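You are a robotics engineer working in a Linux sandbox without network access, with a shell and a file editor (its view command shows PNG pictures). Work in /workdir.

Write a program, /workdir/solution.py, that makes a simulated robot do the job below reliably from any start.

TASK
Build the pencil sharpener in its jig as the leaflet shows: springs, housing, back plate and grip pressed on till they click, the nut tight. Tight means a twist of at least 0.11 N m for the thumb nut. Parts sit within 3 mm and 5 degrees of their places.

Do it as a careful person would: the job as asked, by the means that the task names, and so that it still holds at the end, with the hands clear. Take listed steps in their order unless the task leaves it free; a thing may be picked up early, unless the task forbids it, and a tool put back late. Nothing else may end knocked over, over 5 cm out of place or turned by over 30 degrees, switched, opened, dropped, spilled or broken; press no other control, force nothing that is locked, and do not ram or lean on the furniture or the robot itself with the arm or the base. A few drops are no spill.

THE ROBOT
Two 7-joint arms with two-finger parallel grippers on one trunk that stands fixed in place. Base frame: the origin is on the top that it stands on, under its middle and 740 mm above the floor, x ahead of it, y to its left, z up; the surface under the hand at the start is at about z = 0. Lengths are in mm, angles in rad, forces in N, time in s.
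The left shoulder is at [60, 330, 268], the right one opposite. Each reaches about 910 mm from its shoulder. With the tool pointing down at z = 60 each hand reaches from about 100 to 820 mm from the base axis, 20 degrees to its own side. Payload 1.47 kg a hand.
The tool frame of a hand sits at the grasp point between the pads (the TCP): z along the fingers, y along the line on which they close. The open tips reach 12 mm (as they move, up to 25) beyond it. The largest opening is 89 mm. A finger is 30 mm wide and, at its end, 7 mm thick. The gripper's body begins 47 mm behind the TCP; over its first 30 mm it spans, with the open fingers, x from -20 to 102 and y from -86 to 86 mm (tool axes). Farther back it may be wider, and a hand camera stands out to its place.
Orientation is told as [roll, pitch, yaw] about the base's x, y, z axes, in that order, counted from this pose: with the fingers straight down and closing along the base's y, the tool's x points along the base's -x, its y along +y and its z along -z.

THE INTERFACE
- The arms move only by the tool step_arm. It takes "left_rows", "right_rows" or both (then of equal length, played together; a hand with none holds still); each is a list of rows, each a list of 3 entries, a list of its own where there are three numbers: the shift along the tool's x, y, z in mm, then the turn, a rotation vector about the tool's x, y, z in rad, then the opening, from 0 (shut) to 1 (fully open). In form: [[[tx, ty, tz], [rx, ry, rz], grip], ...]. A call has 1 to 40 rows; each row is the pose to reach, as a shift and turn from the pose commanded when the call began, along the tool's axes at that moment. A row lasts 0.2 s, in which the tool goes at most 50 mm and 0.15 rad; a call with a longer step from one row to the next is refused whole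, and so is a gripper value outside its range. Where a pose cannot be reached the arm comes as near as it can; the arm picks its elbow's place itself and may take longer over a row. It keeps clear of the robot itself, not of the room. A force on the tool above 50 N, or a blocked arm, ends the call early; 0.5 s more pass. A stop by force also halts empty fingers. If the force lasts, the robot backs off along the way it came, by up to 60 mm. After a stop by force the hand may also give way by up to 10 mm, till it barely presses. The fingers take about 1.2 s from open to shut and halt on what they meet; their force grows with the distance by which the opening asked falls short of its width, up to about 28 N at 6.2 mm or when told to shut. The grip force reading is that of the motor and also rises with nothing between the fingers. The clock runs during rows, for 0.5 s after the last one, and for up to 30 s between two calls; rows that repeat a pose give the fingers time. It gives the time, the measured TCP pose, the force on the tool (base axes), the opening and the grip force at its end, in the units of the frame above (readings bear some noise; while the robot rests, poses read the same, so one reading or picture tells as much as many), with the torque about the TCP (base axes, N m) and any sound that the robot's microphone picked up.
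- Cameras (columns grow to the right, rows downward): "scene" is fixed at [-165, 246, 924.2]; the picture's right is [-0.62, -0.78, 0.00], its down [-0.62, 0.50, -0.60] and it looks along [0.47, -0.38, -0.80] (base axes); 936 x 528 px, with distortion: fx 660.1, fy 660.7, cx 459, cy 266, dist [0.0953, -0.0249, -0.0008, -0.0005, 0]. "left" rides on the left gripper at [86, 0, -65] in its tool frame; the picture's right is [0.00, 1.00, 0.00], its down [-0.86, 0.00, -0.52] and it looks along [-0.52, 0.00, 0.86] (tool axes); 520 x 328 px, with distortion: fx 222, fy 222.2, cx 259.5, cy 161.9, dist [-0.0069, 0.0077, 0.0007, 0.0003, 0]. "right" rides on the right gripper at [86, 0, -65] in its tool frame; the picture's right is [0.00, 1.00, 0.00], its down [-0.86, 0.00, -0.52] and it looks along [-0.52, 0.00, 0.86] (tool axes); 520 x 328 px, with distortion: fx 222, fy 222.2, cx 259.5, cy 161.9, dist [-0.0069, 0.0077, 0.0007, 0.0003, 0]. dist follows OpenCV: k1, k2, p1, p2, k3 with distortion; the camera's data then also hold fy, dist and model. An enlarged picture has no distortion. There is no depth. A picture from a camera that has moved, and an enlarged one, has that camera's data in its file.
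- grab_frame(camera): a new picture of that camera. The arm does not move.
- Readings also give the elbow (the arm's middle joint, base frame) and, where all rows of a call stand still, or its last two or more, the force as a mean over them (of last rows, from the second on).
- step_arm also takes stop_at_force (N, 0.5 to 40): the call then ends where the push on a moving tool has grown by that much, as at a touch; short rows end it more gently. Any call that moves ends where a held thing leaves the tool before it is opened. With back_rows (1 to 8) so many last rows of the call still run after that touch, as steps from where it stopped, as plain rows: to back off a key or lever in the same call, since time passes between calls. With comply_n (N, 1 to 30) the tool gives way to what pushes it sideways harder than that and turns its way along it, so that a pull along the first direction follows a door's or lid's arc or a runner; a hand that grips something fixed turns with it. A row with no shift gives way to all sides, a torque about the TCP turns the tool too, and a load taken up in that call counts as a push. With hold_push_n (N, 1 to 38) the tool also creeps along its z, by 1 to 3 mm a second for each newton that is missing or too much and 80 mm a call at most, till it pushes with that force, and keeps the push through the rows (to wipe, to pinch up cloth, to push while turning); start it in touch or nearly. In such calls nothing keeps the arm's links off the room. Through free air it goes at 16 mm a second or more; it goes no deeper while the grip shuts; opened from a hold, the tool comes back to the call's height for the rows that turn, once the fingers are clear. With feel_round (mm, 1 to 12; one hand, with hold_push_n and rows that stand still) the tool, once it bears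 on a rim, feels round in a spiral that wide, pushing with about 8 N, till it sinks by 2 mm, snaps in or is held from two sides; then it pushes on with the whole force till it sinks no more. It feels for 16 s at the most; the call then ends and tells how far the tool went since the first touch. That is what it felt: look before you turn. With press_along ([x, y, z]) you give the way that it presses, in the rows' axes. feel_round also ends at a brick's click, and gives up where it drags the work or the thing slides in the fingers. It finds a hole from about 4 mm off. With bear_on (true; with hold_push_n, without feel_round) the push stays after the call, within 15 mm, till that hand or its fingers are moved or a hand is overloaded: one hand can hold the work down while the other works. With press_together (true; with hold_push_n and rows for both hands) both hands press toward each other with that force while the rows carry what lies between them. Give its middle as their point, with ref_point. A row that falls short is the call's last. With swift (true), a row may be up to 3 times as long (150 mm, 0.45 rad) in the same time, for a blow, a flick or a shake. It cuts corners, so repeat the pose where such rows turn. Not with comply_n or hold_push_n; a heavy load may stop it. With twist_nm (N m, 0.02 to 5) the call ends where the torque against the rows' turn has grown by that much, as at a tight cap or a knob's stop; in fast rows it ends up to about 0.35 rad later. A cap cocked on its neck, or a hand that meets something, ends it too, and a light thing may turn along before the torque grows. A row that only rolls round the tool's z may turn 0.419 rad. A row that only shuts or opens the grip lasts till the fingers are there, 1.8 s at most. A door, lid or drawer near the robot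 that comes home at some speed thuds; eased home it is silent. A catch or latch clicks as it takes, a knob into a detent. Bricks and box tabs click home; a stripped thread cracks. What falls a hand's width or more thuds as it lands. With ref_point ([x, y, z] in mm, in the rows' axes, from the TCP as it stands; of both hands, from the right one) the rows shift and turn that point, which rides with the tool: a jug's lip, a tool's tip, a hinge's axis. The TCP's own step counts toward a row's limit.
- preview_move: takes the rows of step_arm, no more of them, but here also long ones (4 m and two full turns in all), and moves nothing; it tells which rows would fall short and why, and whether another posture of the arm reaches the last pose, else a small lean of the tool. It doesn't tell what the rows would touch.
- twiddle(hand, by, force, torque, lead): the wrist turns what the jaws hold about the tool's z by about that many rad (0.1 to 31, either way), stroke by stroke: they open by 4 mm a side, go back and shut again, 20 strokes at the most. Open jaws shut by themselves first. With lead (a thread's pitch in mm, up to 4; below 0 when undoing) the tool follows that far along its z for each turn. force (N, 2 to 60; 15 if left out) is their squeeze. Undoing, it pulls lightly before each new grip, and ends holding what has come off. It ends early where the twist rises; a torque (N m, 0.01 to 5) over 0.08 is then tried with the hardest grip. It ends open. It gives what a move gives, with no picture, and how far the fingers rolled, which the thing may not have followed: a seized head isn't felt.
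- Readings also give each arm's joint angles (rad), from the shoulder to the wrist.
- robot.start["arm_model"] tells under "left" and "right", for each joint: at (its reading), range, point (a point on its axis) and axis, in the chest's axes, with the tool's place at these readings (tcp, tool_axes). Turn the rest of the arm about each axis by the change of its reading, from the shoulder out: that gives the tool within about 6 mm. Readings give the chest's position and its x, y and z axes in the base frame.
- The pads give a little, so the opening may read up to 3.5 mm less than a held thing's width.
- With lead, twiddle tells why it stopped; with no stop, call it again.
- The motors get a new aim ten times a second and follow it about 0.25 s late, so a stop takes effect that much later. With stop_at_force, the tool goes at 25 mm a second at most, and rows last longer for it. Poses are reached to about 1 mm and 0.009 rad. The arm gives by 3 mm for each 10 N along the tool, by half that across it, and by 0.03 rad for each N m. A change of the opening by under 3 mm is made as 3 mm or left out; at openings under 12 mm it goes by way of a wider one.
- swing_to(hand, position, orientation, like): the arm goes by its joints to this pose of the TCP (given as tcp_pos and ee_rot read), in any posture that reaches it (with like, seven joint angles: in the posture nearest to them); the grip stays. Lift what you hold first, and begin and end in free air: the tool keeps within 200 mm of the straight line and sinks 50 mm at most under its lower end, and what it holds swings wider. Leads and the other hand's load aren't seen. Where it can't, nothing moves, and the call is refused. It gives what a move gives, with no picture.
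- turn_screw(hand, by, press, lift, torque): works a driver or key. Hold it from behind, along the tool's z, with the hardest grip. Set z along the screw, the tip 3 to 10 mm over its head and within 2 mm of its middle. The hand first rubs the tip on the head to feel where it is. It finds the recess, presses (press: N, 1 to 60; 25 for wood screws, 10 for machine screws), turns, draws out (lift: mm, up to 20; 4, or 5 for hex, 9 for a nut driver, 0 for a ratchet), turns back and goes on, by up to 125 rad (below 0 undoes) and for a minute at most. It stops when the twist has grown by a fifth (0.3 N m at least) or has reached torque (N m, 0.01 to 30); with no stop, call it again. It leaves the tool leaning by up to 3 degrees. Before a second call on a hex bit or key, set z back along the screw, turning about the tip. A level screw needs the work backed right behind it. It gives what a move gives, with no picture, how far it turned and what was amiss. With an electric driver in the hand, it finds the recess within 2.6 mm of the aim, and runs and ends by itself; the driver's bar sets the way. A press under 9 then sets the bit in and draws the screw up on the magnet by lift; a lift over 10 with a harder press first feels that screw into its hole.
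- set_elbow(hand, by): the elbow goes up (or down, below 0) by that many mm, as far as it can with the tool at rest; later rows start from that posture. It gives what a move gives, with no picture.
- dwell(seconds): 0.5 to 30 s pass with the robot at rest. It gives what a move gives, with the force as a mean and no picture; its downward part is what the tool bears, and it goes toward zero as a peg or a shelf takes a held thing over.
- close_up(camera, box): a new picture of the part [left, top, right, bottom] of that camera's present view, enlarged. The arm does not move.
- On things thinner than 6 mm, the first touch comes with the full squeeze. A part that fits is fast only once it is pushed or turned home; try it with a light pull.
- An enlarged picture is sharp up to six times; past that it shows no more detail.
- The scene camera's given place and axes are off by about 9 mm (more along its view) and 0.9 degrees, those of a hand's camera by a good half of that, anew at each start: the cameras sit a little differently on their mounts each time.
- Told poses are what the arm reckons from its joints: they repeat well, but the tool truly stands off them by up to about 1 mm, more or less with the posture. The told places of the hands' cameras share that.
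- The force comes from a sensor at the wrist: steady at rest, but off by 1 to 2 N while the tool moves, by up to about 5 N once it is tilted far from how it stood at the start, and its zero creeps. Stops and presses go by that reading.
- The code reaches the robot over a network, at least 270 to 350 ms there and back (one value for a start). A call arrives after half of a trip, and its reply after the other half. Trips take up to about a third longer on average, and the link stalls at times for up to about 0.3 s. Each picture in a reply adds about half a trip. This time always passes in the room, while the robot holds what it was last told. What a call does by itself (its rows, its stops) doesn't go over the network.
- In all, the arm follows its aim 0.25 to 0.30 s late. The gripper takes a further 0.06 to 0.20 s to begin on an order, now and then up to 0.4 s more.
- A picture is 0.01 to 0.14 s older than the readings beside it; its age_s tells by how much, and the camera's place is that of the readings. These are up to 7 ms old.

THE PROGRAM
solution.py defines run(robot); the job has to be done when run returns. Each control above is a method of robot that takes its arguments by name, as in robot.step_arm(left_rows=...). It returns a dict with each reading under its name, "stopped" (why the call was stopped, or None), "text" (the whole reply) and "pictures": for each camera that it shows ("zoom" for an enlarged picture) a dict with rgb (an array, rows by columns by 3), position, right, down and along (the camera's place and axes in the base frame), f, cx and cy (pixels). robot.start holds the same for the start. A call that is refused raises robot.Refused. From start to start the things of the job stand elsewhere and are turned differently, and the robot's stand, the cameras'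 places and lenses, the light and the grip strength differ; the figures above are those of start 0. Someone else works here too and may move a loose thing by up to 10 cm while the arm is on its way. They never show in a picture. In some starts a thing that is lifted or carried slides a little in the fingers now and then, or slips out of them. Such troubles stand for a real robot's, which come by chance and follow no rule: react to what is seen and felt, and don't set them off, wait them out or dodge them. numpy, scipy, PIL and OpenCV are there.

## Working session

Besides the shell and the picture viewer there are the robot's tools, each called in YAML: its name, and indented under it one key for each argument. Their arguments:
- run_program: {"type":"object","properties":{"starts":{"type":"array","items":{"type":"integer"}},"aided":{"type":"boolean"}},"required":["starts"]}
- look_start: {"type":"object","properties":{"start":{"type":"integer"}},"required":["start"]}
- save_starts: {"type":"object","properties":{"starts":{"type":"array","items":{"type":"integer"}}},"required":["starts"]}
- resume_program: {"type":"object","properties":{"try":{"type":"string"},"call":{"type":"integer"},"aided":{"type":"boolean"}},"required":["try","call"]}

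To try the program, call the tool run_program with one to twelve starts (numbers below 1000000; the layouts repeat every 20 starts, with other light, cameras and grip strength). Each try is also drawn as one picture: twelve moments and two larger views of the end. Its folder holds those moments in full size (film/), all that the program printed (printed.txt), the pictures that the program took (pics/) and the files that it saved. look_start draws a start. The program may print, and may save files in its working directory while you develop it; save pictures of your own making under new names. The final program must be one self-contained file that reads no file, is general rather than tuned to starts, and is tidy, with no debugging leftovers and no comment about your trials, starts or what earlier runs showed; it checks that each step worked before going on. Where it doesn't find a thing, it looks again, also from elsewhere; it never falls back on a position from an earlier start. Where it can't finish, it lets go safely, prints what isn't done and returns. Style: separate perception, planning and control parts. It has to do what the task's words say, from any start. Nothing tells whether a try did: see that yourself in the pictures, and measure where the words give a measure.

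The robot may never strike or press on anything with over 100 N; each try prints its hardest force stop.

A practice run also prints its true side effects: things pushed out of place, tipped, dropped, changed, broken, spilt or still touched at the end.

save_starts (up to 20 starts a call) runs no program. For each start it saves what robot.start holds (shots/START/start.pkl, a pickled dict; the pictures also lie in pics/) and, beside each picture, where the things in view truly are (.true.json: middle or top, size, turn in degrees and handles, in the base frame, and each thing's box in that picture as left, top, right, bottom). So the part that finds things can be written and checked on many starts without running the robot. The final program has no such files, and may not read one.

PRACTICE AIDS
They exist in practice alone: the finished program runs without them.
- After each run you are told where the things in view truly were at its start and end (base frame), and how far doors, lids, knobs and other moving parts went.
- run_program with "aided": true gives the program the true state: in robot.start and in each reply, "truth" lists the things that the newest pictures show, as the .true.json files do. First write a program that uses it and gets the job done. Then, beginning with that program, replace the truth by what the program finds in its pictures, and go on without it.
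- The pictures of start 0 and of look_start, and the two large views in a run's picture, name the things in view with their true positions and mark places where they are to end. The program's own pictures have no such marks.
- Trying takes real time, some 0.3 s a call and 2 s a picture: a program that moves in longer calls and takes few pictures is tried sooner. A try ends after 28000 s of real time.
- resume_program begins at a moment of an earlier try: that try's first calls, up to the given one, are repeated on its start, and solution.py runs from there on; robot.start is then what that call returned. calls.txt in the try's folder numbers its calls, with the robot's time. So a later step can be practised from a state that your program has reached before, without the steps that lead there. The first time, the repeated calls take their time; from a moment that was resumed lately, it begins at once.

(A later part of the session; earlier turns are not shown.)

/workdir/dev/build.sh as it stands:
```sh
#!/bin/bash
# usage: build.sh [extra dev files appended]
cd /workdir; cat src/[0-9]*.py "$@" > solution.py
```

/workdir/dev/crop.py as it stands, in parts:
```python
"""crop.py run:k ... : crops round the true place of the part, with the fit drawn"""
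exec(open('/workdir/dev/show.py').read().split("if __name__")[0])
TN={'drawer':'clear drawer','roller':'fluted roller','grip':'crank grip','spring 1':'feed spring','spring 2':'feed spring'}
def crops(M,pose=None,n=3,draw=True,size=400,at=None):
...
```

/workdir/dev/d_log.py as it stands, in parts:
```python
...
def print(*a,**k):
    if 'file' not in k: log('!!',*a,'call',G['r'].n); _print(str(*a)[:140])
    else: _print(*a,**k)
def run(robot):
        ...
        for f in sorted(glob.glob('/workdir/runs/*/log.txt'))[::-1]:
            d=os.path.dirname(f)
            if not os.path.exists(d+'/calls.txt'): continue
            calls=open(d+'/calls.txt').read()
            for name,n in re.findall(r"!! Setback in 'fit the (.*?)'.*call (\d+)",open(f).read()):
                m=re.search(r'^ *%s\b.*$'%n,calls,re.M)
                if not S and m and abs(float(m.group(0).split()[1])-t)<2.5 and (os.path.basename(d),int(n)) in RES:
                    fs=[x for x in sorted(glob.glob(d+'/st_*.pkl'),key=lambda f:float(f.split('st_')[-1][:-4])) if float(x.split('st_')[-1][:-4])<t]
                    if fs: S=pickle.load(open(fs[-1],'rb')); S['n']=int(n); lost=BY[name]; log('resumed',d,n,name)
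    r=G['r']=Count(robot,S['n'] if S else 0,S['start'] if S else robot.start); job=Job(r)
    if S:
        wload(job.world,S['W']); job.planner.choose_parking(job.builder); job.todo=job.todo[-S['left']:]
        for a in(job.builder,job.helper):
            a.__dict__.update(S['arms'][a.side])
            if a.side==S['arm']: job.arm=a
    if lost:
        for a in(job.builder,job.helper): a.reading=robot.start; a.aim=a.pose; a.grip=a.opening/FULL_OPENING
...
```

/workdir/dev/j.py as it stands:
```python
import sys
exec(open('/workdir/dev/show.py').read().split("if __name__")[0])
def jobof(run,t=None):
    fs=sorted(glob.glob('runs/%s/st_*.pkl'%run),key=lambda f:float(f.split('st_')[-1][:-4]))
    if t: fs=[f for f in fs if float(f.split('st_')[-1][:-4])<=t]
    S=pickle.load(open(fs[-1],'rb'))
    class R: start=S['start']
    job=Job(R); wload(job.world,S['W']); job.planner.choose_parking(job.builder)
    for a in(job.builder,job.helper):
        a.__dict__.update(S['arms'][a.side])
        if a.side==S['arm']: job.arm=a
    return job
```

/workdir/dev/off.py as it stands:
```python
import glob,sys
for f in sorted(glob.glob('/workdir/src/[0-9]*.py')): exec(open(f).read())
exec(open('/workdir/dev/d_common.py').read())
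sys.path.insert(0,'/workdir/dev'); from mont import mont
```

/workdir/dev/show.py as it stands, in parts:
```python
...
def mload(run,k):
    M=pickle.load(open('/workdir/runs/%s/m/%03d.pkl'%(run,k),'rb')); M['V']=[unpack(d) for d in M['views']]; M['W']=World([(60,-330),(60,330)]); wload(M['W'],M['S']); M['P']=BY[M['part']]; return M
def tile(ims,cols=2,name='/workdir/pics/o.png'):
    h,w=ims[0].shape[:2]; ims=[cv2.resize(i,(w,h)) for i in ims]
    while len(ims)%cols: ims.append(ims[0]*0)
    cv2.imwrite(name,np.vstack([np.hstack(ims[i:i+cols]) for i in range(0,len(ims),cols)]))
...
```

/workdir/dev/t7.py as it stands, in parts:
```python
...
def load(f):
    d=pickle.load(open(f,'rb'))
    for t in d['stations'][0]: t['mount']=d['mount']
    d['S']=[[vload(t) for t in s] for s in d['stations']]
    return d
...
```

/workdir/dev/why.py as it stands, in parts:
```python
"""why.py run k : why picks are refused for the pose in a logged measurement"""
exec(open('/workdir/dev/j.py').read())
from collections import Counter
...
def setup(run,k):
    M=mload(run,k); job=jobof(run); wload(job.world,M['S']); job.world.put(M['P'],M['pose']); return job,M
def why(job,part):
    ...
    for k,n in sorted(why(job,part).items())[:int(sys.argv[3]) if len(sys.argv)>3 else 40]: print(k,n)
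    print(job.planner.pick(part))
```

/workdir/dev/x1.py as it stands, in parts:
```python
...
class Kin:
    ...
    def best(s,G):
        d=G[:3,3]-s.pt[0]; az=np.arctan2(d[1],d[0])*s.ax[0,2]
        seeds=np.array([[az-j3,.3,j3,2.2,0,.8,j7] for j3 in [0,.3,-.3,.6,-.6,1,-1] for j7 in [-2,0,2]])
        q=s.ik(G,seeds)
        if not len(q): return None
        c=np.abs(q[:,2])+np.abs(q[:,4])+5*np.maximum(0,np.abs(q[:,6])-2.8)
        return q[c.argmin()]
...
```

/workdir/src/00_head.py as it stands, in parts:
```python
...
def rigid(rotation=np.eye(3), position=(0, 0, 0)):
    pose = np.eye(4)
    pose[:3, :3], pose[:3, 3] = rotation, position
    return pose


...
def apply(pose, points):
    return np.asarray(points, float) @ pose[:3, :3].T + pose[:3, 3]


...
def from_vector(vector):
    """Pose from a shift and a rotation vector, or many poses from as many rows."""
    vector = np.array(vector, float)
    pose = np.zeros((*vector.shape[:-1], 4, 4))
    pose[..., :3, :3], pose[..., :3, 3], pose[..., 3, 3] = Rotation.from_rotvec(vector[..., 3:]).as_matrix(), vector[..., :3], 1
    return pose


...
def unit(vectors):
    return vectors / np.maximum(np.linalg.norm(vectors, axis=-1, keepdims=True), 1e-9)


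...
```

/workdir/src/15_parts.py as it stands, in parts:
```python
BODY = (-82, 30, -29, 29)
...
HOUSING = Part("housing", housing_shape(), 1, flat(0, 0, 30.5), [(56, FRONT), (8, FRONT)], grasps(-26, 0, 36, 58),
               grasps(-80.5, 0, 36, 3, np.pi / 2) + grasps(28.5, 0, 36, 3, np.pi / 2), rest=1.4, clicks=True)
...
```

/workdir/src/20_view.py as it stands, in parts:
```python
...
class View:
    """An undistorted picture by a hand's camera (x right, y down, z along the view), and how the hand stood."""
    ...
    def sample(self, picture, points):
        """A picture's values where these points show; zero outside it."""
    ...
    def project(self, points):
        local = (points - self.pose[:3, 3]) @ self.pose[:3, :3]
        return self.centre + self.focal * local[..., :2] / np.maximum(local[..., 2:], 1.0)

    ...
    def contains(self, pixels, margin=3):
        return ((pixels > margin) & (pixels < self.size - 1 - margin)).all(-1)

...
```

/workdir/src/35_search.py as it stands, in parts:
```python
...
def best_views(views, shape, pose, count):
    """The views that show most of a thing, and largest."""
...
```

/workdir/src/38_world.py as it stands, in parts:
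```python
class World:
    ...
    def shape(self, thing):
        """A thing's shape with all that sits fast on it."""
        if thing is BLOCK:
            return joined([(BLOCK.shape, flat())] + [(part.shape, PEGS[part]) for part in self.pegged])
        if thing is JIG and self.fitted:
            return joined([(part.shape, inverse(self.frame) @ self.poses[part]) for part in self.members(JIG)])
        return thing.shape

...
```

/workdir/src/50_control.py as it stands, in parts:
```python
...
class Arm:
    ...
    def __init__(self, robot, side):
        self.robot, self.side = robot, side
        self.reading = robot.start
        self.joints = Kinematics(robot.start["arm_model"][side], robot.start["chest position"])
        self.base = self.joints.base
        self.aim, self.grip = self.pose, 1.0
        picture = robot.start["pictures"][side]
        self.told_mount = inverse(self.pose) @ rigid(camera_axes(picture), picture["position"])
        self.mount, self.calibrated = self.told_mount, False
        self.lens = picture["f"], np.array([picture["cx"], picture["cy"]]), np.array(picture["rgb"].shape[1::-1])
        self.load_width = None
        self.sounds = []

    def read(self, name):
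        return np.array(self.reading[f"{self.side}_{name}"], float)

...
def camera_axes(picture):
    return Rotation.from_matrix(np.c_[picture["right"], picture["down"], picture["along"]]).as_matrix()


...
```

```bash
cd /workdir; sed -i 's/job=jobof(run);/job=jobof(run if glob.glob("runs\/%s\/st_*"%run) else [os.path.basename(os.path.dirname(f)) for f in sorted(glob.glob("runs\/*_%s\/st_*"%run.split("_")[1]))][-1]);/' dev/why.py; python dev/why.py 056_start153 7 80 | cut -c1-150 | grep -v left
```

```text
[-71.72 233.05  28.19  -0.98  -1.52   1.51] {'jig': array([0., 0.]), 'back plate': array([ 86., 207.]), 'chuck': array([-0.,  0.]), 'front plate': arr
('right', -1.1, -16, 3, 'room -1', '', '', 'reach', 0) 1
('right', -1.1, -16, 3, 'room -1', '', '', 'reach', 1) 1
('right', -1.1, -16, 3, 'room -1', 'self', '', '', 4) 3
('right', -1.1, -16, 3, 'room -1', 'self', '', '', 5) 2
('right', -1.1, -16, 3, 'room -1', 'self', '', '', 6) 1
('right', -1.1, -16, 3, 'room -1', 'self', '', 'reach', 1) 1
('right', -1.1, -16, 3, 'room -1', 'self', '', 'reach', 2) 3
('right', -1.1, -16, 3, 'room 10', 'self', '', '', 4) 3
('right', -1.1, -16, 3, 'room 10', 'self', '', '', 5) 2
('right', -1.1, -16, 3, 'room 10', 'self', '', '', 6) 1
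('right', -1.1, -16, 3, 'room 2', '', '', 'reach', 0) 1
('right', -1.1, -16, 3, 'room 2', 'self', '', '', 1) 1
('right', -1.1, -16, 3, 'room 2', 'self', '', '', 2) 1
('right', -1.1, -16, 3, 'room 6', '', '', 'reach', 1) 1
('right', -1.1, -16, 3, 'room 6', 'self', '', '', 1) 1
('right', -1.1, -16, 3, 'room 6', 'self', '', '', 2) 1
('right', 0, -14, 52, 'room 10', '', '', '', 6) 1
('right', 0, -14, 52, 'room 10', '', '', '', 7) 1
Pick(arm=<__main__.Arm object at 0x7f82715e9010>, part=Part(name='housing', shape=<__main__.Shape object at 0x7f8271856d00>, turns=1, seat=array([[ 1.
       [ 0. ,  1. ,  0. ,  0. ],
       [ 0. ,  0. ,  1. , 30.5],
       [ 0. ,  0. ,  0. ,  1. ]]), halts=[(56, Part(name='front plate', shape=<__main__.Shape object at 0x7f82715c4e20>, turns=1, seat=array([[ 1. , -
       [ 0. ,  1. ,  0. ,  0. ],
       [ 0. ,  0. ,  1. , 22.5],
       [ 0. ,  0. ,  0. ,  1. ]]), halts=[(38, Part(name='jig', shape=<__main__.Shape object at 0x7f82718820d0>, turns=1, seat=array([[ 1., -0.,  0., 
       [ 0.,  1.,  0.,  0.],
       [ 0.,  0.,  1.,  0.],
       [ 0.,  0.,  0.,  1.]]), halts=(), grasps=(), handles=(), rest=0.0, leeway=1.4, slides_home=False, clicks=False, peek=0.0, touch=5.0, sure=0.22,
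       [ 0.,  1.,  0.,  0.],
       [ 0.,  0.,  1.,  0.],
       [ 0.,  0.,  0.,  1.]])), Grasp(x=-20, y=0, tip=2, width=58, yaw=6.283185307179586, aside=0.0, lean=0.0, gape=12.0, frame=array([[ 1., -0.,  0.,
       [ 0.,  1.,  0.,  0.],
       [ 0.,  0.,  1.,  0.],
       [ 0.,  0.,  0.,  1.]]))], handles=[Grasp(x=-16.5, y=16.5, tip=28, width=8, yaw=3.141592653589793, aside=0.0, lean=0.0, gape=12.0, frame=array([
       [ 0.,  1.,  0.,  0.],
       [ 0.,  0.,  1.,  0.],
       [ 0.,  0.,  0.,  1.]])), Grasp(x=-16.5, y=16.5, tip=28, width=8, yaw=3.665191429188092, aside=0.0, lean=0.0, gape=12.0, frame=array([[ 1., -0.,
       [ 0.,  1.,  0.,  0.],
       [ 0.,  0.,  1.,  0.],
       [ 0.,  0.,  0.,  1.]])), Grasp(x=-16.5, y=16.5, tip=28, width=8, yaw=4.1887902047863905, aside=0.0, lean=0.0, gape=12.0, frame=array([[ 1., -0.
       [ 0.,  1.,  0.,  0.],
       [ 0.,  0.,  1.,  0.],
       [ 0.,  0.,  0.,  1.]])), Grasp(x=-16.5, y=16.5, tip=28, width=8, yaw=4.71238898038469, aside=0.0, lean=0.0, gape=12.0, frame=array([[ 1., -0., 
       [ 0.,  1.,  0.,  0.],
       [ 0.,  0.,  1.,  0.],
       [ 0.,  0.,  0.,  1.]])), Grasp(x=-16.5, y=16.5, tip=28, width=8, yaw=5.235987755982988, aside=0.0, lean=0.0, gape=12.0, frame=array([[ 1., -0.,
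       [ 0.,  1.,  0.,  0.],
       [ 0.,  0.,  1.,  0.],
       [ 0.,  0.,  0.,  1.]])), Grasp(x=-16.5, y=16.5, tip=28, width=8, yaw=5.759586531581288, aside=0.0, lean=0.0, gape=12.0, frame=array([[ 1., -0.,
       [ 0.,  1.,  0.,  0.],
       [ 0.,  0.,  1.,  0.],
       [ 0.,  0.,  0.,  1.]])), Grasp(x=-16.5, y=16.5, tip=28, width=8, yaw=6.283185307179586, aside=0.0, lean=0.0, gape=12.0, frame=array([[ 1., -0.,
       [ 0.,  1.,  0.,  0.],
       [ 0.,  0.,  1.,  0.],
       [ 0.,  0.,  0.,  1.]])), Grasp(x=-16.5, y=16.5, tip=28, width=8, yaw=6.8067840827778845, aside=0.0, lean=0.0, gape=12.0, frame=array([[ 1., -0.
       [ 0.,  1.,  0.,  0.],
       [ 0.,  0.,  1.,  0.],
       [ 0.,  0.,  0.,  1.]])), Grasp(x=-16.5, y=16.5, tip=28, width=8, yaw=7.330382858376184, aside=0.0, lean=0.0, gape=12.0, frame=array([[ 1., -0.,
       [ 0.,  1.,  0.,  0.],
       [ 0.,  0.,  1.,  0.],
       [ 0.,  0.,  0.,  1.]])), Grasp(x=-16.5, y=16.5, tip=28, width=8, yaw=7.853981633974483, aside=0.0, lean=0.0, gape=12.0, frame=array([[ 1., -0.,
       [ 0.,  1.,  0.,  0.],
       [ 0.,  0.,  1.,  0.],
       [ 0.,  0.,  0.,  1.]])), Grasp(x=-16.5, y=16.5, tip=28, width=8, yaw=8.377580409572783, aside=0.0, lean=0.0, gape=12.0, frame=array([[ 1., -0.,
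       [ 0.,  1.,  0.,  0.],
       [ 0.,  0.,  1.,  0.],
       [ 0.,  0.,  0.,  1.]])), Grasp(x=-16.5, y=16.5, tip=28, width=8, yaw=8.901179185171081, aside=0.0, lean=0.0, gape=12.0, frame=array([[ 1., -0.,
       [ 0.,  1.,  0.,  0.],
       [ 0.,  0.,  1.,  0.],
       [ 0.,  0.,  0.,  1.]])), Grasp(x=16.5, y=-16.5, tip=28, width=8, yaw=3.141592653589793, aside=0.0, lean=0.0, gape=12.0, frame=array([[ 1., -0.,
       [ 0.,  1.,  0.,  0.],
       [ 0.,  0.,  1.,  0.],
       [ 0.,  0.,  0.,  1.]])), Grasp(x=16.5, y=-16.5, tip=28, width=8, yaw=3.665191429188092, aside=0.0, lean=0.0, gape=12.0, frame=array([[ 1., -0.,
       [ 0.,  1.,  0.,  0.],
       [ 0.,  0.,  1.,  0.],
       [ 0.,  0.,  0.,  1.]])), Grasp(x=16.5, y=-16.5, tip=28, width=8, yaw=4.1887902047863905, aside=0.0, lean=0.0, gape=12.0, frame=array([[ 1., -0.
       [ 0.,  1.,  0.,  0.],
       [ 0.,  0.,  1.,  0.],
       [ 0.,  0.,  0.,  1.]])), Grasp(x=16.5, y=-16.5, tip=28, width=8, yaw=4.71238898038469, aside=0.0, lean=0.0, gape=12.0, frame=array([[ 1., -0., 
       [ 0.,  1.,  0.,  0.],
       [ 0.,  0.,  1.,  0.],
       [ 0.,  0.,  0.,  1.]])), Grasp(x=16.5, y=-16.5, tip=28, width=8, yaw=5.235987755982988, aside=0.0, lean=0.0, gape=12.0, frame=array([[ 1., -0.,
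       [ 0.,  1.,  0.,  0.],
       [ 0.,  0.,  1.,  0.],
       [ 0.,  0.,  0.,  1.]])), Grasp(x=16.5, y=-16.5, tip=28, width=8, yaw=5.759586531581288, aside=0.0, lean=0.0, gape=12.0, frame=array([[ 1., -0.,
       [ 0.,  1.,  0.,  0.],
       [ 0.,  0.,  1.,  0.],
       [ 0.,  0.,  0.,  1.]])), Grasp(x=16.5, y=-16.5, tip=28, width=8, yaw=6.283185307179586, aside=0.0, lean=0.0, gape=12.0, frame=array([[ 1., -0.,
       [ 0.,  1.,  0.,  0.],
       [ 0.,  0.,  1.,  0.],
       [ 0.,  0.,  0.,  1.]])), Grasp(x=16.5, y=-16.5, tip=28, width=8, yaw=6.8067840827778845, aside=0.0, lean=0.0, gape=12.0, frame=array([[ 1., -0.
       [ 0.,  1.,  0.,  0.],
       [ 0.,  0.,  1.,  0.],
       [ 0.,  0.,  0.,  1.]])), Grasp(x=16.5, y=-16.5, tip=28, width=8, yaw=7.330382858376184, aside=0.0, lean=0.0, gape=12.0, frame=array([[ 1., -0.,
       [ 0.,  1.,  0.,  0.],
       [ 0.,  0.,  1.,  0.],
       [ 0.,  0.,  0.,  1.]])), Grasp(x=16.5, y=-16.5, tip=28, width=8, yaw=7.853981633974483, aside=0.0, lean=0.0, gape=12.0, frame=array([[ 1., -0.,
       [ 0.,  1.,  0.,  0.],
       [ 0.,  0.,  1.,  0.],
       [ 0.,  0.,  0.,  1.]])), Grasp(x=16.5, y=-16.5, tip=28, width=8, yaw=8.377580409572783, aside=0.0, lean=0.0, gape=12.0, frame=array([[ 1., -0.,
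       [ 0.,  1.,  0.,  0.],
       [ 0.,  0.,  1.,  0.],
       [ 0.,  0.,  0.,  1.]])), Grasp(x=16.5, y=-16.5, tip=28, width=8, yaw=8.901179185171081, aside=0.0, lean=0.0, gape=12.0, frame=array([[ 1., -0.,
       [ 0.,  1.,  0.,  0.],
       [ 0.,  0.,  1.,  0.],
       [ 0.,  0.,  0.,  1.]]))], rest=0.0, leeway=1.4, slides_home=False, clicks=False, peek=0.0, touch=5.0, sure=0.55, sure_fallen=0.6, leans=(-1.2, 
       [ 0. ,  1. ,  0. ,  0. ],
       [ 0. ,  0. ,  1. , 22.5],
       [ 0. ,  0. ,  0. ,  1. ]]), halts=[(38, Part(name='jig', shape=<__main__.Shape object at 0x7f82718820d0>, turns=1, seat=array([[ 1., -0.,  0., 
       [ 0.,  1.,  0.,  0.],
       [ 0.,  0.,  1.,  0.],
       [ 0.,  0.,  0.,  1.]]), halts=(), grasps=(), handles=(), rest=0.0, leeway=1.4, slides_home=False, clicks=False, peek=0.0, touch=5.0, sure=0.22,
       [ 0.,  1.,  0.,  0.],
       [ 0.,  0.,  1.,  0.],
       [ 0.,  0.,  0.,  1.]])), Grasp(x=-20, y=0, tip=2, width=58, yaw=6.283185307179586, aside=0.0, lean=0.0, gape=12.0, frame=array([[ 1., -0.,  0.,
       [ 0.,  1.,  0.,  0.],
       [ 0.,  0.,  1.,  0.],
       [ 0.,  0.,  0.,  1.]]))], handles=[Grasp(x=-16.5, y=16.5, tip=28, width=8, yaw=3.141592653589793, aside=0.0, lean=0.0, gape=12.0, frame=array([
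       [ 0.,  1.,  0.,  0.],
       [ 0.,  0.,  1.,  0.],
       [ 0.,  0.,  0.,  1.]])), Grasp(x=-16.5, y=16.5, tip=28, width=8, yaw=3.665191429188092, aside=0.0, lean=0.0, gape=12.0, frame=array([[ 1., -0.,
       [ 0.,  1.,  0.,  0.],
       [ 0.,  0.,  1.,  0.],
       [ 0.,  0.,  0.,  1.]])), Grasp(x=-16.5, y=16.5, tip=28, width=8, yaw=4.1887902047863905, aside=0.0, lean=0.0, gape=12.0, frame=array([[ 1., -0.
       [ 0.,  1.,  0.,  0.],
       [ 0.,  0.,  1.,  0.],
       [ 0.,  0.,  0.,  1.]])), Grasp(x=-16.5, y=16.5, tip=28, width=8, yaw=4.71238898038469, aside=0.0, lean=0.0, gape=12.0, frame=array([[ 1., -0., 
       [ 0.,  1.,  0.,  0.],
       [ 0.,  0.,  1.,  0.],
       [ 0.,  0.,  0.,  1.]])), Grasp(x=-16.5, y=16.5, tip=28, width=8, yaw=5.235987755982988, aside=0.0, lean=0.0, gape=12.0, frame=array([[ 1., -0.,
       [ 0.,  1.,  0.,  0.],
       [ 0.,  0.,  1.,  0.],
       [ 0.,  0.,  0.,  1.]])), Grasp(x=-16.5, y=16.5, tip=28, width=8, yaw=5.759586531581288, aside=0.0, lean=0.0, gape=12.0, frame=array([[ 1., -0.,
       [ 0.,  1.,  0.,  0.],
       [ 0.,  0.,  1.,  0.],
       [ 0.,  0.,  0.,  1.]])), Grasp(x=-16.5, y=16.5, tip=28, width=8, yaw=6.283185307179586, aside=0.0, lean=0.0, gape=12.0, frame=array([[ 1., -0.,
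       [ 0.,  1.,  0.,  0.],
       [ 0.,  0.,  1.,  0.],
       [ 0.,  0.,  0.,  1.]])), Grasp(x=-16.5, y=16.5, tip=28, width=8, yaw=6.8067840827778845, aside=0.0, lean=0.0, gape=12.0, frame=array([[ 1., -0.
       [ 0.,  1.,  0.,  0.],
       [ 0.,  0.,  1.,  0.],
       [ 0.,  0.,  0.,  1.]])), Grasp(x=-16.5, y=16.5, tip=28, width=8, yaw=7.330382858376184, aside=0.0, lean=0.0, gape=12.0, frame=array([[ 1., -0.,
       [ 0.,  1.,  0.,  0.],
       [ 0.,  0.,  1.,  0.],
       [ 0.,  0.,  0.,  1.]])), Grasp(x=-16.5, y=16.5, tip=28, width=8, yaw=7.853981633974483, aside=0.0, lean=0.0, gape=12.0, frame=array([[ 1., -0.,
       [ 0.,  1.,  0.,  0.],
       [ 0.,  0.,  1.,  0.],
       [ 0.,  0.,  0.,  1.]])), Grasp(x=-16.5, y=16.5, tip=28, width=8, yaw=8.377580409572783, aside=0.0, lean=0.0, gape=12.0, frame=array([[ 1., -0.,
       [ 0.,  1.,  0.,  0.],
       [ 0.,  0.,  1.,  0.],
       [ 0.,  0.,  0.,  1.]])), Grasp(x=-16.5, y=16.5, tip=28, width=8, yaw=8.901179185171081, aside=0.0, lean=0.0, gape=12.0, frame=array([[ 1., -0.,
       [ 0.,  1.,  0.,  0.],
       [ 0.,  0.,  1.,  0.],
       [ 0.,  0.,  0.,  1.]])), Grasp(x=16.5, y=-16.5, tip=28, width=8, yaw=3.141592653589793, aside=0.0, lean=0.0, gape=12.0, frame=array([[ 1., -0.,
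       [ 0.,  1.,  0.,  0.],
       [ 0.,  0.,  1.,  0.],
       [ 0.,  0.,  0.,  1.]])), Grasp(x=16.5, y=-16.5, tip=28, width=8, yaw=3.665191429188092, aside=0.0, lean=0.0, gape=12.0, frame=array([[ 1., -0.,
       [ 0.,  1.,  0.,  0.],
       [ 0.,  0.,  1.,  0.],
       [ 0.,  0.,  0.,  1.]])), Grasp(x=16.5, y=-16.5, tip=28, width=8, yaw=4.1887902047863905, aside=0.0, lean=0.0, gape=12.0, frame=array([[ 1., -0.
       [ 0.,  1.,  0.,  0.],
       [ 0.,  0.,  1.,  0.],
       [ 0.,  0.,  0.,  1.]])), Grasp(x=16.5, y=-16.5, tip=28, width=8, yaw=4.71238898038469, aside=0.0, lean=0.0, gape=12.0, frame=array([[ 1., -0., 
       [ 0.,  1.,  0.,  0.],
       [ 0.,  0.,  1.,  0.],
       [ 0.,  0.,  0.,  1.]])), Grasp(x=16.5, y=-16.5, tip=28, width=8, yaw=5.235987755982988, aside=0.0, lean=0.0, gape=12.0, frame=array([[ 1., -0.,
       [ 0.,  1.,  0.,  0.],
       [ 0.,  0.,  1.,  0.],
       [ 0.,  0.,  0.,  1.]])), Grasp(x=16.5, y=-16.5, tip=28, width=8, yaw=5.759586531581288, aside=0.0, lean=0.0, gape=12.0, frame=array([[ 1., -0.,
       [ 0.,  1.,  0.,  0.],
       [ 0.,  0.,  1.,  0.],
       [ 0.,  0.,  0.,  1.]])), Grasp(x=16.5, y=-16.5, tip=28, width=8, yaw=6.283185307179586, aside=0.0, lean=0.0, gape=12.0, frame=array([[ 1., -0.,
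       [ 0.,  1.,  0.,  0.],
       [ 0.,  0.,  1.,  0.],
       [ 0.,  0.,  0.,  1.]])), Grasp(x=16.5, y=-16.5, tip=28, width=8, yaw=6.8067840827778845, aside=0.0, lean=0.0, gape=12.0, frame=array([[ 1., -0.
       [ 0.,  1.,  0.,  0.],
       [ 0.,  0.,  1.,  0.],
       [ 0.,  0.,  0.,  1.]])), Grasp(x=16.5, y=-16.5, tip=28, width=8, yaw=7.330382858376184, aside=0.0, lean=0.0, gape=12.0, frame=array([[ 1., -0.,
       [ 0.,  1.,  0.,  0.],
       [ 0.,  0.,  1.,  0.],
       [ 0.,  0.,  0.,  1.]])), Grasp(x=16.5, y=-16.5, tip=28, width=8, yaw=7.853981633974483, aside=0.0, lean=0.0, gape=12.0, frame=array([[ 1., -0.,
       [ 0.,  1.,  0.,  0.],
       [ 0.,  0.,  1.,  0.],
       [ 0.,  0.,  0.,  1.]])), Grasp(x=16.5, y=-16.5, tip=28, width=8, yaw=8.377580409572783, aside=0.0, lean=0.0, gape=12.0, frame=array([[ 1., -0.,
       [ 0.,  1.,  0.,  0.],
       [ 0.,  0.,  1.,  0.],
       [ 0.,  0.,  0.,  1.]])), Grasp(x=16.5, y=-16.5, tip=28, width=8, yaw=8.901179185171081, aside=0.0, lean=0.0, gape=12.0, frame=array([[ 1., -0.,
       [ 0.,  1.,  0.,  0.],
       [ 0.,  0.,  1.,  0.],
       [ 0.,  0.,  0.,  1.]]))], rest=0.0, leeway=1.4, slides_home=False, clicks=False, peek=0.0, touch=5.0, sure=0.55, sure_fallen=0.6, leans=(-1.2, 
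       [ 0.,  1.,  0.,  0.],
       [ 0.,  0.,  1.,  0.],
       [ 0.,  0.,  0.,  1.]])), Grasp(x=-26, y=0, tip=36, width=58, yaw=6.283185307179586, aside=0.0, lean=0.0, gape=12.0, frame=array([[ 1., -0.,  0.
       [ 0.,  1.,  0.,  0.],
       [ 0.,  0.,  1.,  0.],
       [ 0.,  0.,  0.,  1.]]))], handles=[Grasp(x=-80.5, y=0, tip=36, width=3, yaw=1.5707963267948966, aside=0.0, lean=0.0, gape=12.0, frame=array([[ 
       [ 0.,  1.,  0.,  0.],
       [ 0.,  0.,  1.,  0.],
       [ 0.,  0.,  0.,  1.]])), Grasp(x=-80.5, y=0, tip=36, width=3, yaw=4.71238898038469, aside=0.0, lean=0.0, gape=12.0, frame=array([[ 1., -0.,  0.
       [ 0.,  1.,  0.,  0.],
       [ 0.,  0.,  1.,  0.],
       [ 0.,  0.,  0.,  1.]])), Grasp(x=28.5, y=0, tip=36, width=3, yaw=1.5707963267948966, aside=0.0, lean=0.0, gape=12.0, frame=array([[ 1., -0.,  0
       [ 0.,  1.,  0.,  0.],
       [ 0.,  0.,  1.,  0.],
       [ 0.,  0.,  0.,  1.]])), Grasp(x=28.5, y=0, tip=36, width=3, yaw=4.71238898038469, aside=0.0, lean=0.0, gape=12.0, frame=array([[ 1., -0.,  0.,
       [ 0.,  1.,  0.,  0.],
       [ 0.,  0.,  1.,  0.],
       [ 0.,  0.,  0.,  1.]]))], rest=1.4, leeway=1.4, slides_home=False, clicks=True, peek=0.0, touch=5.0, sure=0.55, sure_fallen=0.6, leans=(-1.2, 0
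       [  0.  ,  -0.  ,  -1.  ,  -6.14],
       [  0.  ,   1.  ,  -0.  ,  25.98],
       [  0.  ,   0.  ,   0.  ,   1.  ]])), turn=0.0, to_fit=False, cost=np.float64(6.374884643406496))
```

```bash
cd /workdir; sed -i 's/^    print(job.planner.pick(part))$//' dev/why.py; cat > /tmp/g.py <<'EOF'
exec(open('/workdir/dev/crop.py').read().split("if __name__=='__main__':\n    ims")[0])
ims=[]
for k in (1,7): ims+=crops(mload('056_start153',k),n=6,draw=False,size=360)[::2]
tile(ims,3)
EOF
python /tmp/g.py
```

```text
(no output)
```

View /workdir/pics/o.png

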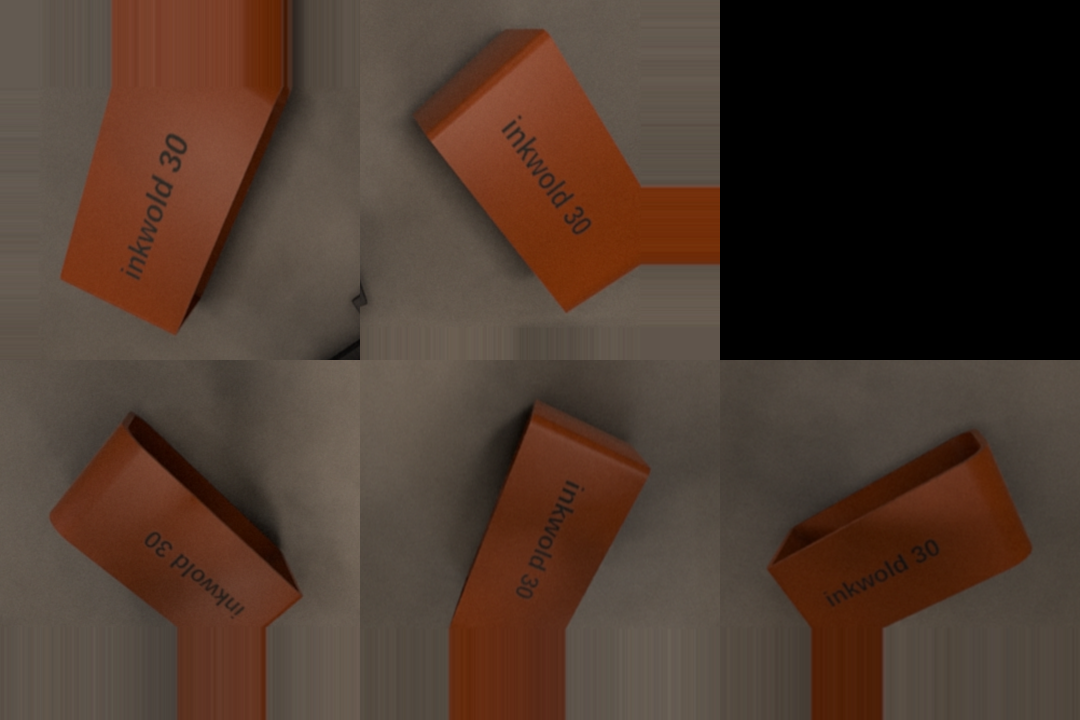

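```bash
cd /workdir; cat > /tmp/g.py <<'EOF'
exec(open('/workdir/dev/show.py').read().split("if __name__")[0])
import re
def face(v,pose,side):
    x,z=np.meshgrid(np.arange(-82,30,.25),np.arange(52,0,-.25)); pts=apply(pose,np.dstack([x,x*0+29*side,z]))
    return v.sample(v.rgb,pts)[...,::-1].astype(np.uint8)
ims=[]
for f in sorted(glob.glob('runs/049*/log.txt'))[:12]:
    run=f.split('/')[1]; best={}
    for k in re.findall(r'  (\d+) \w+ (?:back plate|collar|crank|housing|thumb nut) ',open(f).read()):
        try: M=mload(run,int(k))
        except Exception: continue
        if HOUSING not in M['W'].poses: continue
        pose=M['W'].poses[HOUSING]
        for v in M['V']:
            for side in(1,-1):
                c=apply(pose,(-26,29*side,26)); d=unit(v.pose[:3,3]-c)@pose[:3,1]*side
                ok=v.sample(v.clear,apply(pose,[(-60,29*side,26),(10,29*side,26),(-26,29*side,26)])).min()>.5
                if ok and d>best.get(side,(0.25,))[0]: best[side]=(d,face(v,pose,side))
    for side in best: im=best[side][1].copy(); cv2.putText(im,'%s %d'%(run[-3:],side),(5,20),0,.6,(255,255,255)); ims.append(im)
M=mload('056_start153',1); 
for k in(1,7,13):
    M=mload('056_start153',k); pose=M['pose']; side=np.sign(pose[2,1])
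    v=best_views(M['V'],HOUSING.shape,pose,1)[0]; im=face(v,pose,side).copy(); cv2.putText(im,'lying %d %d'%(k,side),(5,20),0,.6,(255,255,255)); ims.append(im)
tile(ims[-12:],3)
EOF
python /tmp/g.py 2>&1 | tail -3 | cut -c1-200
```

```text
(no output)
```

View /workdir/pics/o.png

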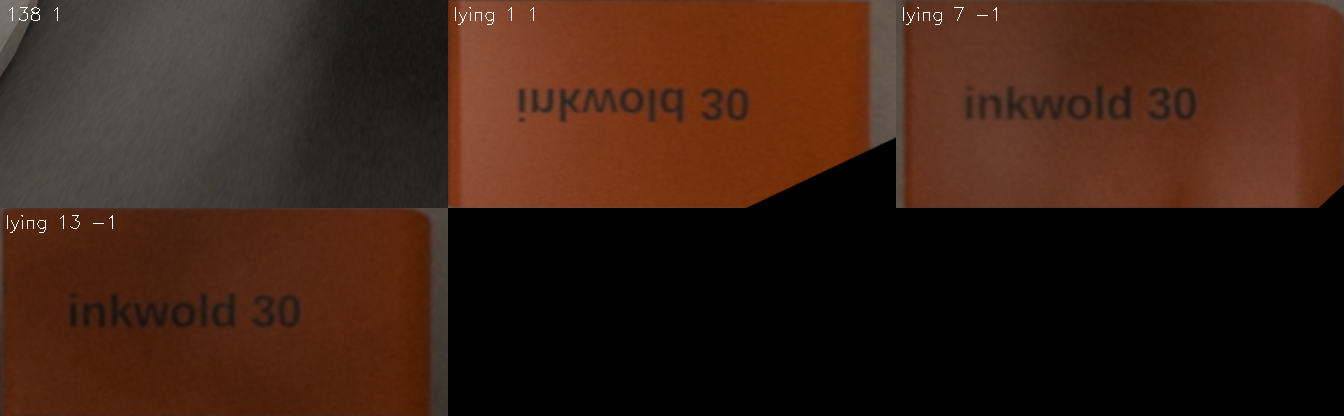

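```bash
cd /workdir; ls runs/049_start138/pics | head -5; ls runs/049_start138/pics | wc -l; cat runs/049_start138/pics/$(ls runs/049_start138/pics | grep json | sed -n 12p) | tr -d ' \n' | cut -c1-500; cat > /tmp/g.py <<'EOF'
exec(open('/workdir/dev/j.py').read())
import json
def face(v,pose,side):
    x,z=np.meshgrid(np.arange(-82,30,.33),np.arange(52,0,-.33)); pts=apply(pose,np.dstack([x,x*0+29*side,z]))
    return v.sample(v.rgb,pts)[...,::-1].astype(np.uint8)
ims=[]
for f in sorted(glob.glob('runs/049*/log.txt'))[:9]:
    run=f.split('/')[1]; best={}
    fs=sorted(glob.glob('runs/%s/st_*.pkl'%run),key=lambda f:float(f.split('st_')[-1][:-4])); S=pickle.load(open(fs[1],'rb'))
    pose=S['W']['poses'].get('housing')
    if pose is None: continue
    for j in sorted(glob.glob('runs/%s/pics/*zoom*.json'%run))[:60]:
        d=json.load(open(j)); d=d.get('camera',d) if isinstance(d.get('camera'),dict) else d
        v=View(dict(rgb=cv2.imread(j[:-5]+'.png')[...,::-1].copy(),f=d['f'],cx=d['cx'],cy=d['cy']),rigid(camera_axes(d),d['position']),np.eye(4),0)
        for side in(1,-1):
            c=apply(pose,(-26,29*side,26)); q=unit(v.pose[:3,3]-c)@pose[:3,1]*side*v.focal/np.linalg.norm(v.pose[:3,3]-c)
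            if v.contains(v.project(apply(pose,[(-60,29*side,26),(10,29*side,26)]))).all() and q>best.get(side,(0.25,))[0]: best[side]=(q,face(v,pose,side))
    for side in best: im=best[side][1].copy(); cv2.putText(im,'%s %d'%(run[-3:],side),(5,20),0,.6,(255,255,255)); ims.append(im)
tile(ims[-12:],4)
EOF
python /tmp/g.py 2>&1 | tail -3 | cut -c1-200
```

```text
000_left.json
000_left.png
000_right.json
000_right.png
000_scene.json
448
{"position":[304.3,-304.6,224.5],"right":[-0.0071,-1.0,0.0009],"down":[-0.8549,0.0065,0.5189],"along":[-0.5189,0.0029,-0.8549],"f":427.1,"cx":499.0,"cy":252.7,"age_s":0.133}
```

View /workdir/pics/o.png

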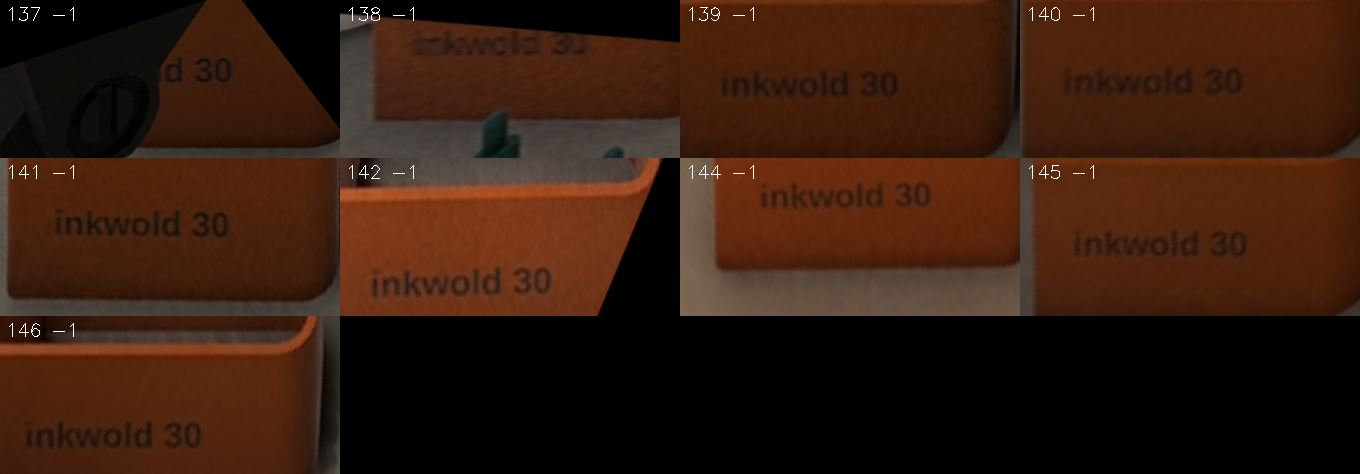

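```bash
cd /workdir; cat > /tmp/h.py <<'EOF'
import re
s=open('/tmp/g.py').read()
s=s.replace("[:9]","[:12]").replace("S=pickle.load(open(fs[1],'rb'))","S=pickle.load(open(fs[-1],'rb'))").replace("%run))[:60]","%run))[-70:]").replace("for side in(1,-1)","for side in(1,)").replace("(0.25,)","(0.1,)")
exec(s)
EOF
python /tmp/h.py 2>&1 | tail -3 | cut -c1-200; grep -n "truth.*housing\|housing.*truth" runs/054_start150/log.txt | cut -c1-170 | sed -n 1,3p
```

```text
  File "<string>", line 19, in <module>
  File "<string>", line 10, in tile
IndexError: list index out of range
231:  112 locate housing 0.86 [0.7 -0.2 -0.1|0.000 -0.000 -0.000] True truth[ 0.6 -0.5 -0.3] yaw -85.0 tilt 0
232:  113 locate housing 0.82 [-0.1 0.1 0.3|0.000 0.000 -0.001] True truth[ 0.6 -0.6 -0.6] yaw -85.0 tilt 0
233:  114 locate_held housing 0.81 (firm 0.81 loose 0.81) [-0.0 -0.1 -0.2|-0.003 0.002 0.003]  truth[ 0.7 -0.7 -0.5] yaw -85.0 tilt 0
```

View /workdir/pics/o.png

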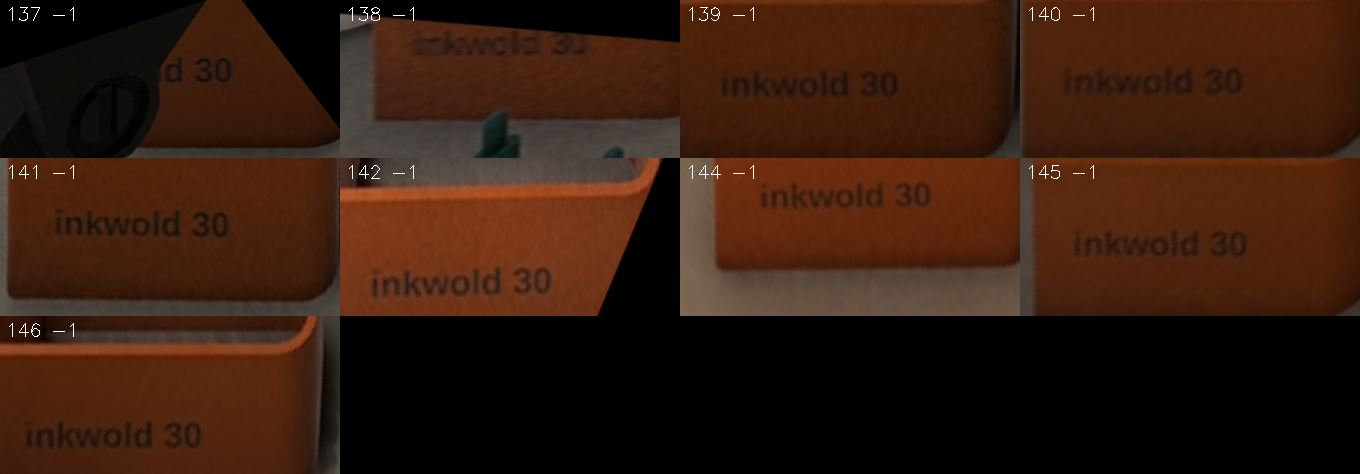

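```bash
cd /workdir; ls runs/049_start138/film | tail -4; cat > /tmp/g2.py <<'EOF'
exec(open('/workdir/dev/show.py').read().split("if __name__")[0])
def face(v,pose,side):
    x,z=np.meshgrid(np.arange(-82,30,.25),np.arange(52,0,-.25)); pts=apply(pose,np.dstack([x,x*0+29*side,z]))
    return v.sample(v.rgb,pts)[...,::-1].astype(np.uint8)
ims=[]
for k in(123,127):
    M=mload('054_start150',k); pose=M['pose']; side=np.sign(pose[2,1])
    v=best_views(M['V'],HOUSING.shape,pose,1)[0]; im=face(v,pose,side).copy(); cv2.putText(im,'lying %d %d'%(k,side),(5,20),0,.6,(255,255,255)); ims.append(im)
for run in('049_start138','049_start141'):
    im=cv2.imread(sorted(glob.glob('runs/%s/film/*'%run))[-1]); r,g,b=[im[...,i].astype(float) for i in(2,1,0)]
    m=cv2.blur(((r>1.8*g)&(r>60)).astype(np.float32),(25,25)); y,x=np.unravel_index(m.argmax(),m.shape)
    ims.append(im[max(0,y-40):y+40,max(0,x-86):x+86])
tile(ims,2)
EOF
python /tmp/g2.py 2>&1 | tail -3 | cut -c1-200
```

```text
08_833s.png
09_1026s.png
10_1205s.png
11_1468s.png
```

View /workdir/pics/o.png

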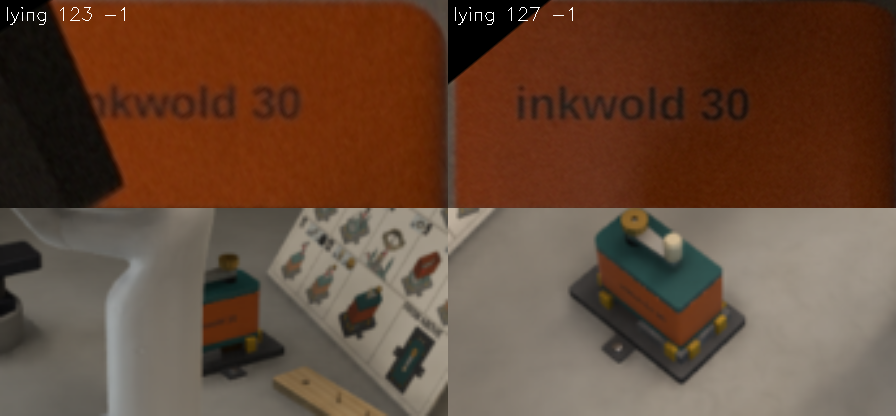

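```bash
cd /workdir; cat >> src/36_fallen.py <<'EOF'


def right_way_up(views, pose):
    """The housing's pose, turned over if the lettering on its sides stands on its head: few letters are tall, and none hang low."""
    heights, vote = np.arange(18, 34.1, 0.25), 0.0
    x, z = np.meshgrid(np.arange(-70, 14, 0.3), heights)
    for view, y in product(views, BODY[2:]):
        points = apply(pose, np.dstack([x, np.full(x.shape, y), z]))
        sight = view.pose[:3, 3] - points.mean((0, 1))
        sharpness = np.sign(y) * (sight @ pose[:3, 1]) * view.focal / (sight @ sight)
        seen = view.sample(view.clear, points).min(0) > 0.99
        if sharpness > 0.8 and seen.mean() > 0.6:
            rows = np.log(view.sample(view.rgb, points)[:, seen, 0] + 6.0).mean(1)
            ink = np.linspace(rows[:6].mean(), rows[-6:].mean(), len(rows)) - rows
            ink = (ink - 0.15 * ink.max()).clip(0) + 1e-9
            vote += sharpness ** 2 * ink @ (heights - np.average(heights, weights=ink)) ** 3
    return pose if vote >= 0 else pose @ from_vector([0, 0, HOUSING.shape.height, np.pi, 0, 0])
EOF
sed -n 53,60p src/00_head.py; dev/build.sh; cat > /tmp/g3.py <<'EOF'
exec(open('/workdir/dev/show.py').read().split("if __name__")[0])
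import re
src=open('/workdir/src/36_fallen.py').read(); src=src[src.index('def right_way_up'):]
exec(src.replace("            vote +=","            print('    %.1f %.2f'%(sharpness,ink @ (heights - np.average(heights, weights=ink)) ** 3),end='')\n            vote +="))
for f in sorted(glob.glob('/workdir/runs/0[3-5]*/log.txt')):
    run=f.split('/')[-2]
    for m in list(re.finditer(r'seek_fallen (\d+) housing (\d\.\d\d) at .*? tilt (\S+) views',open(f).read()))[:4]:
        if float(m.group(2))<.55: continue
        M=mload(run,int(m.group(1))); print(run,m.groups(),'side',np.sign(M['pose'][2,1]),end=''); p=right_way_up(M['V'],M['pose']); print('  FLIP' if p is not M['pose'] else '')
EOF
python /tmp/g3.py 2>&1 | tail -30 | cut -c1-200
```

```text
def from_vector(vector):
    """Pose from a shift and a rotation vector, or many poses from as many rows."""
    vector = np.array(vector, float)
    pose = np.zeros((*vector.shape[:-1], 4, 4))
    pose[..., :3, :3], pose[..., :3, 3], pose[..., 3, 3] = Rotation.from_rotvec(vector[..., 3:]).as_matrix(), vector[..., :3], 1
    return pose


054_start150 ('116', '0.86', '0.00') side 0.0
054_start150 ('123', '0.81', '1.57') side -1.0    1.1 5.41
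054_start150 ('127', '0.82', '1.57') side -1.0    1.9 8.60    1.9 8.06    1.9 4.67    1.9 5.63    1.9 8.48    1.9 7.40
054_start150 ('131', '0.81', '1.57') side -1.0    1.9 8.03    1.9 8.50    1.9 4.94    1.9 5.76    1.9 8.28    1.9 6.87
054_start153 ('117', '0.75', '1.58') side 1.0    1.9 -6.58    1.9 -7.51  FLIP
054_start153 ('121', '0.85', '1.57') side -1.0    1.9 6.68    1.9 6.07    1.9 6.08    1.9 5.81    1.9 7.38    1.9 6.40
054_start153 ('125', '0.86', '1.57') side -1.0    1.9 5.54    1.9 6.30    1.9 6.16    1.9 5.57    1.9 7.35    1.9 7.22
054_start153 ('129', '0.86', '1.57') side -1.0    1.9 6.09    1.9 5.97    1.9 5.50    1.9 5.65    1.9 7.43    1.9 6.76
056_start153 ('001', '0.78', '1.57') side 1.0    2.0 -7.91    1.3 -5.79    1.8 -6.90    1.8 -7.02  FLIP
056_start153 ('007', '0.85', '1.57') side -1.0    1.9 6.61    1.9 6.09    1.9 5.93    1.9 5.55    1.9 6.65    1.9 5.68
056_start153 ('013', '0.82', '1.57') side -1.0    1.9 7.63    1.9 6.40    1.9 6.28    1.9 6.24    1.9 7.21    1.9 7.22
```

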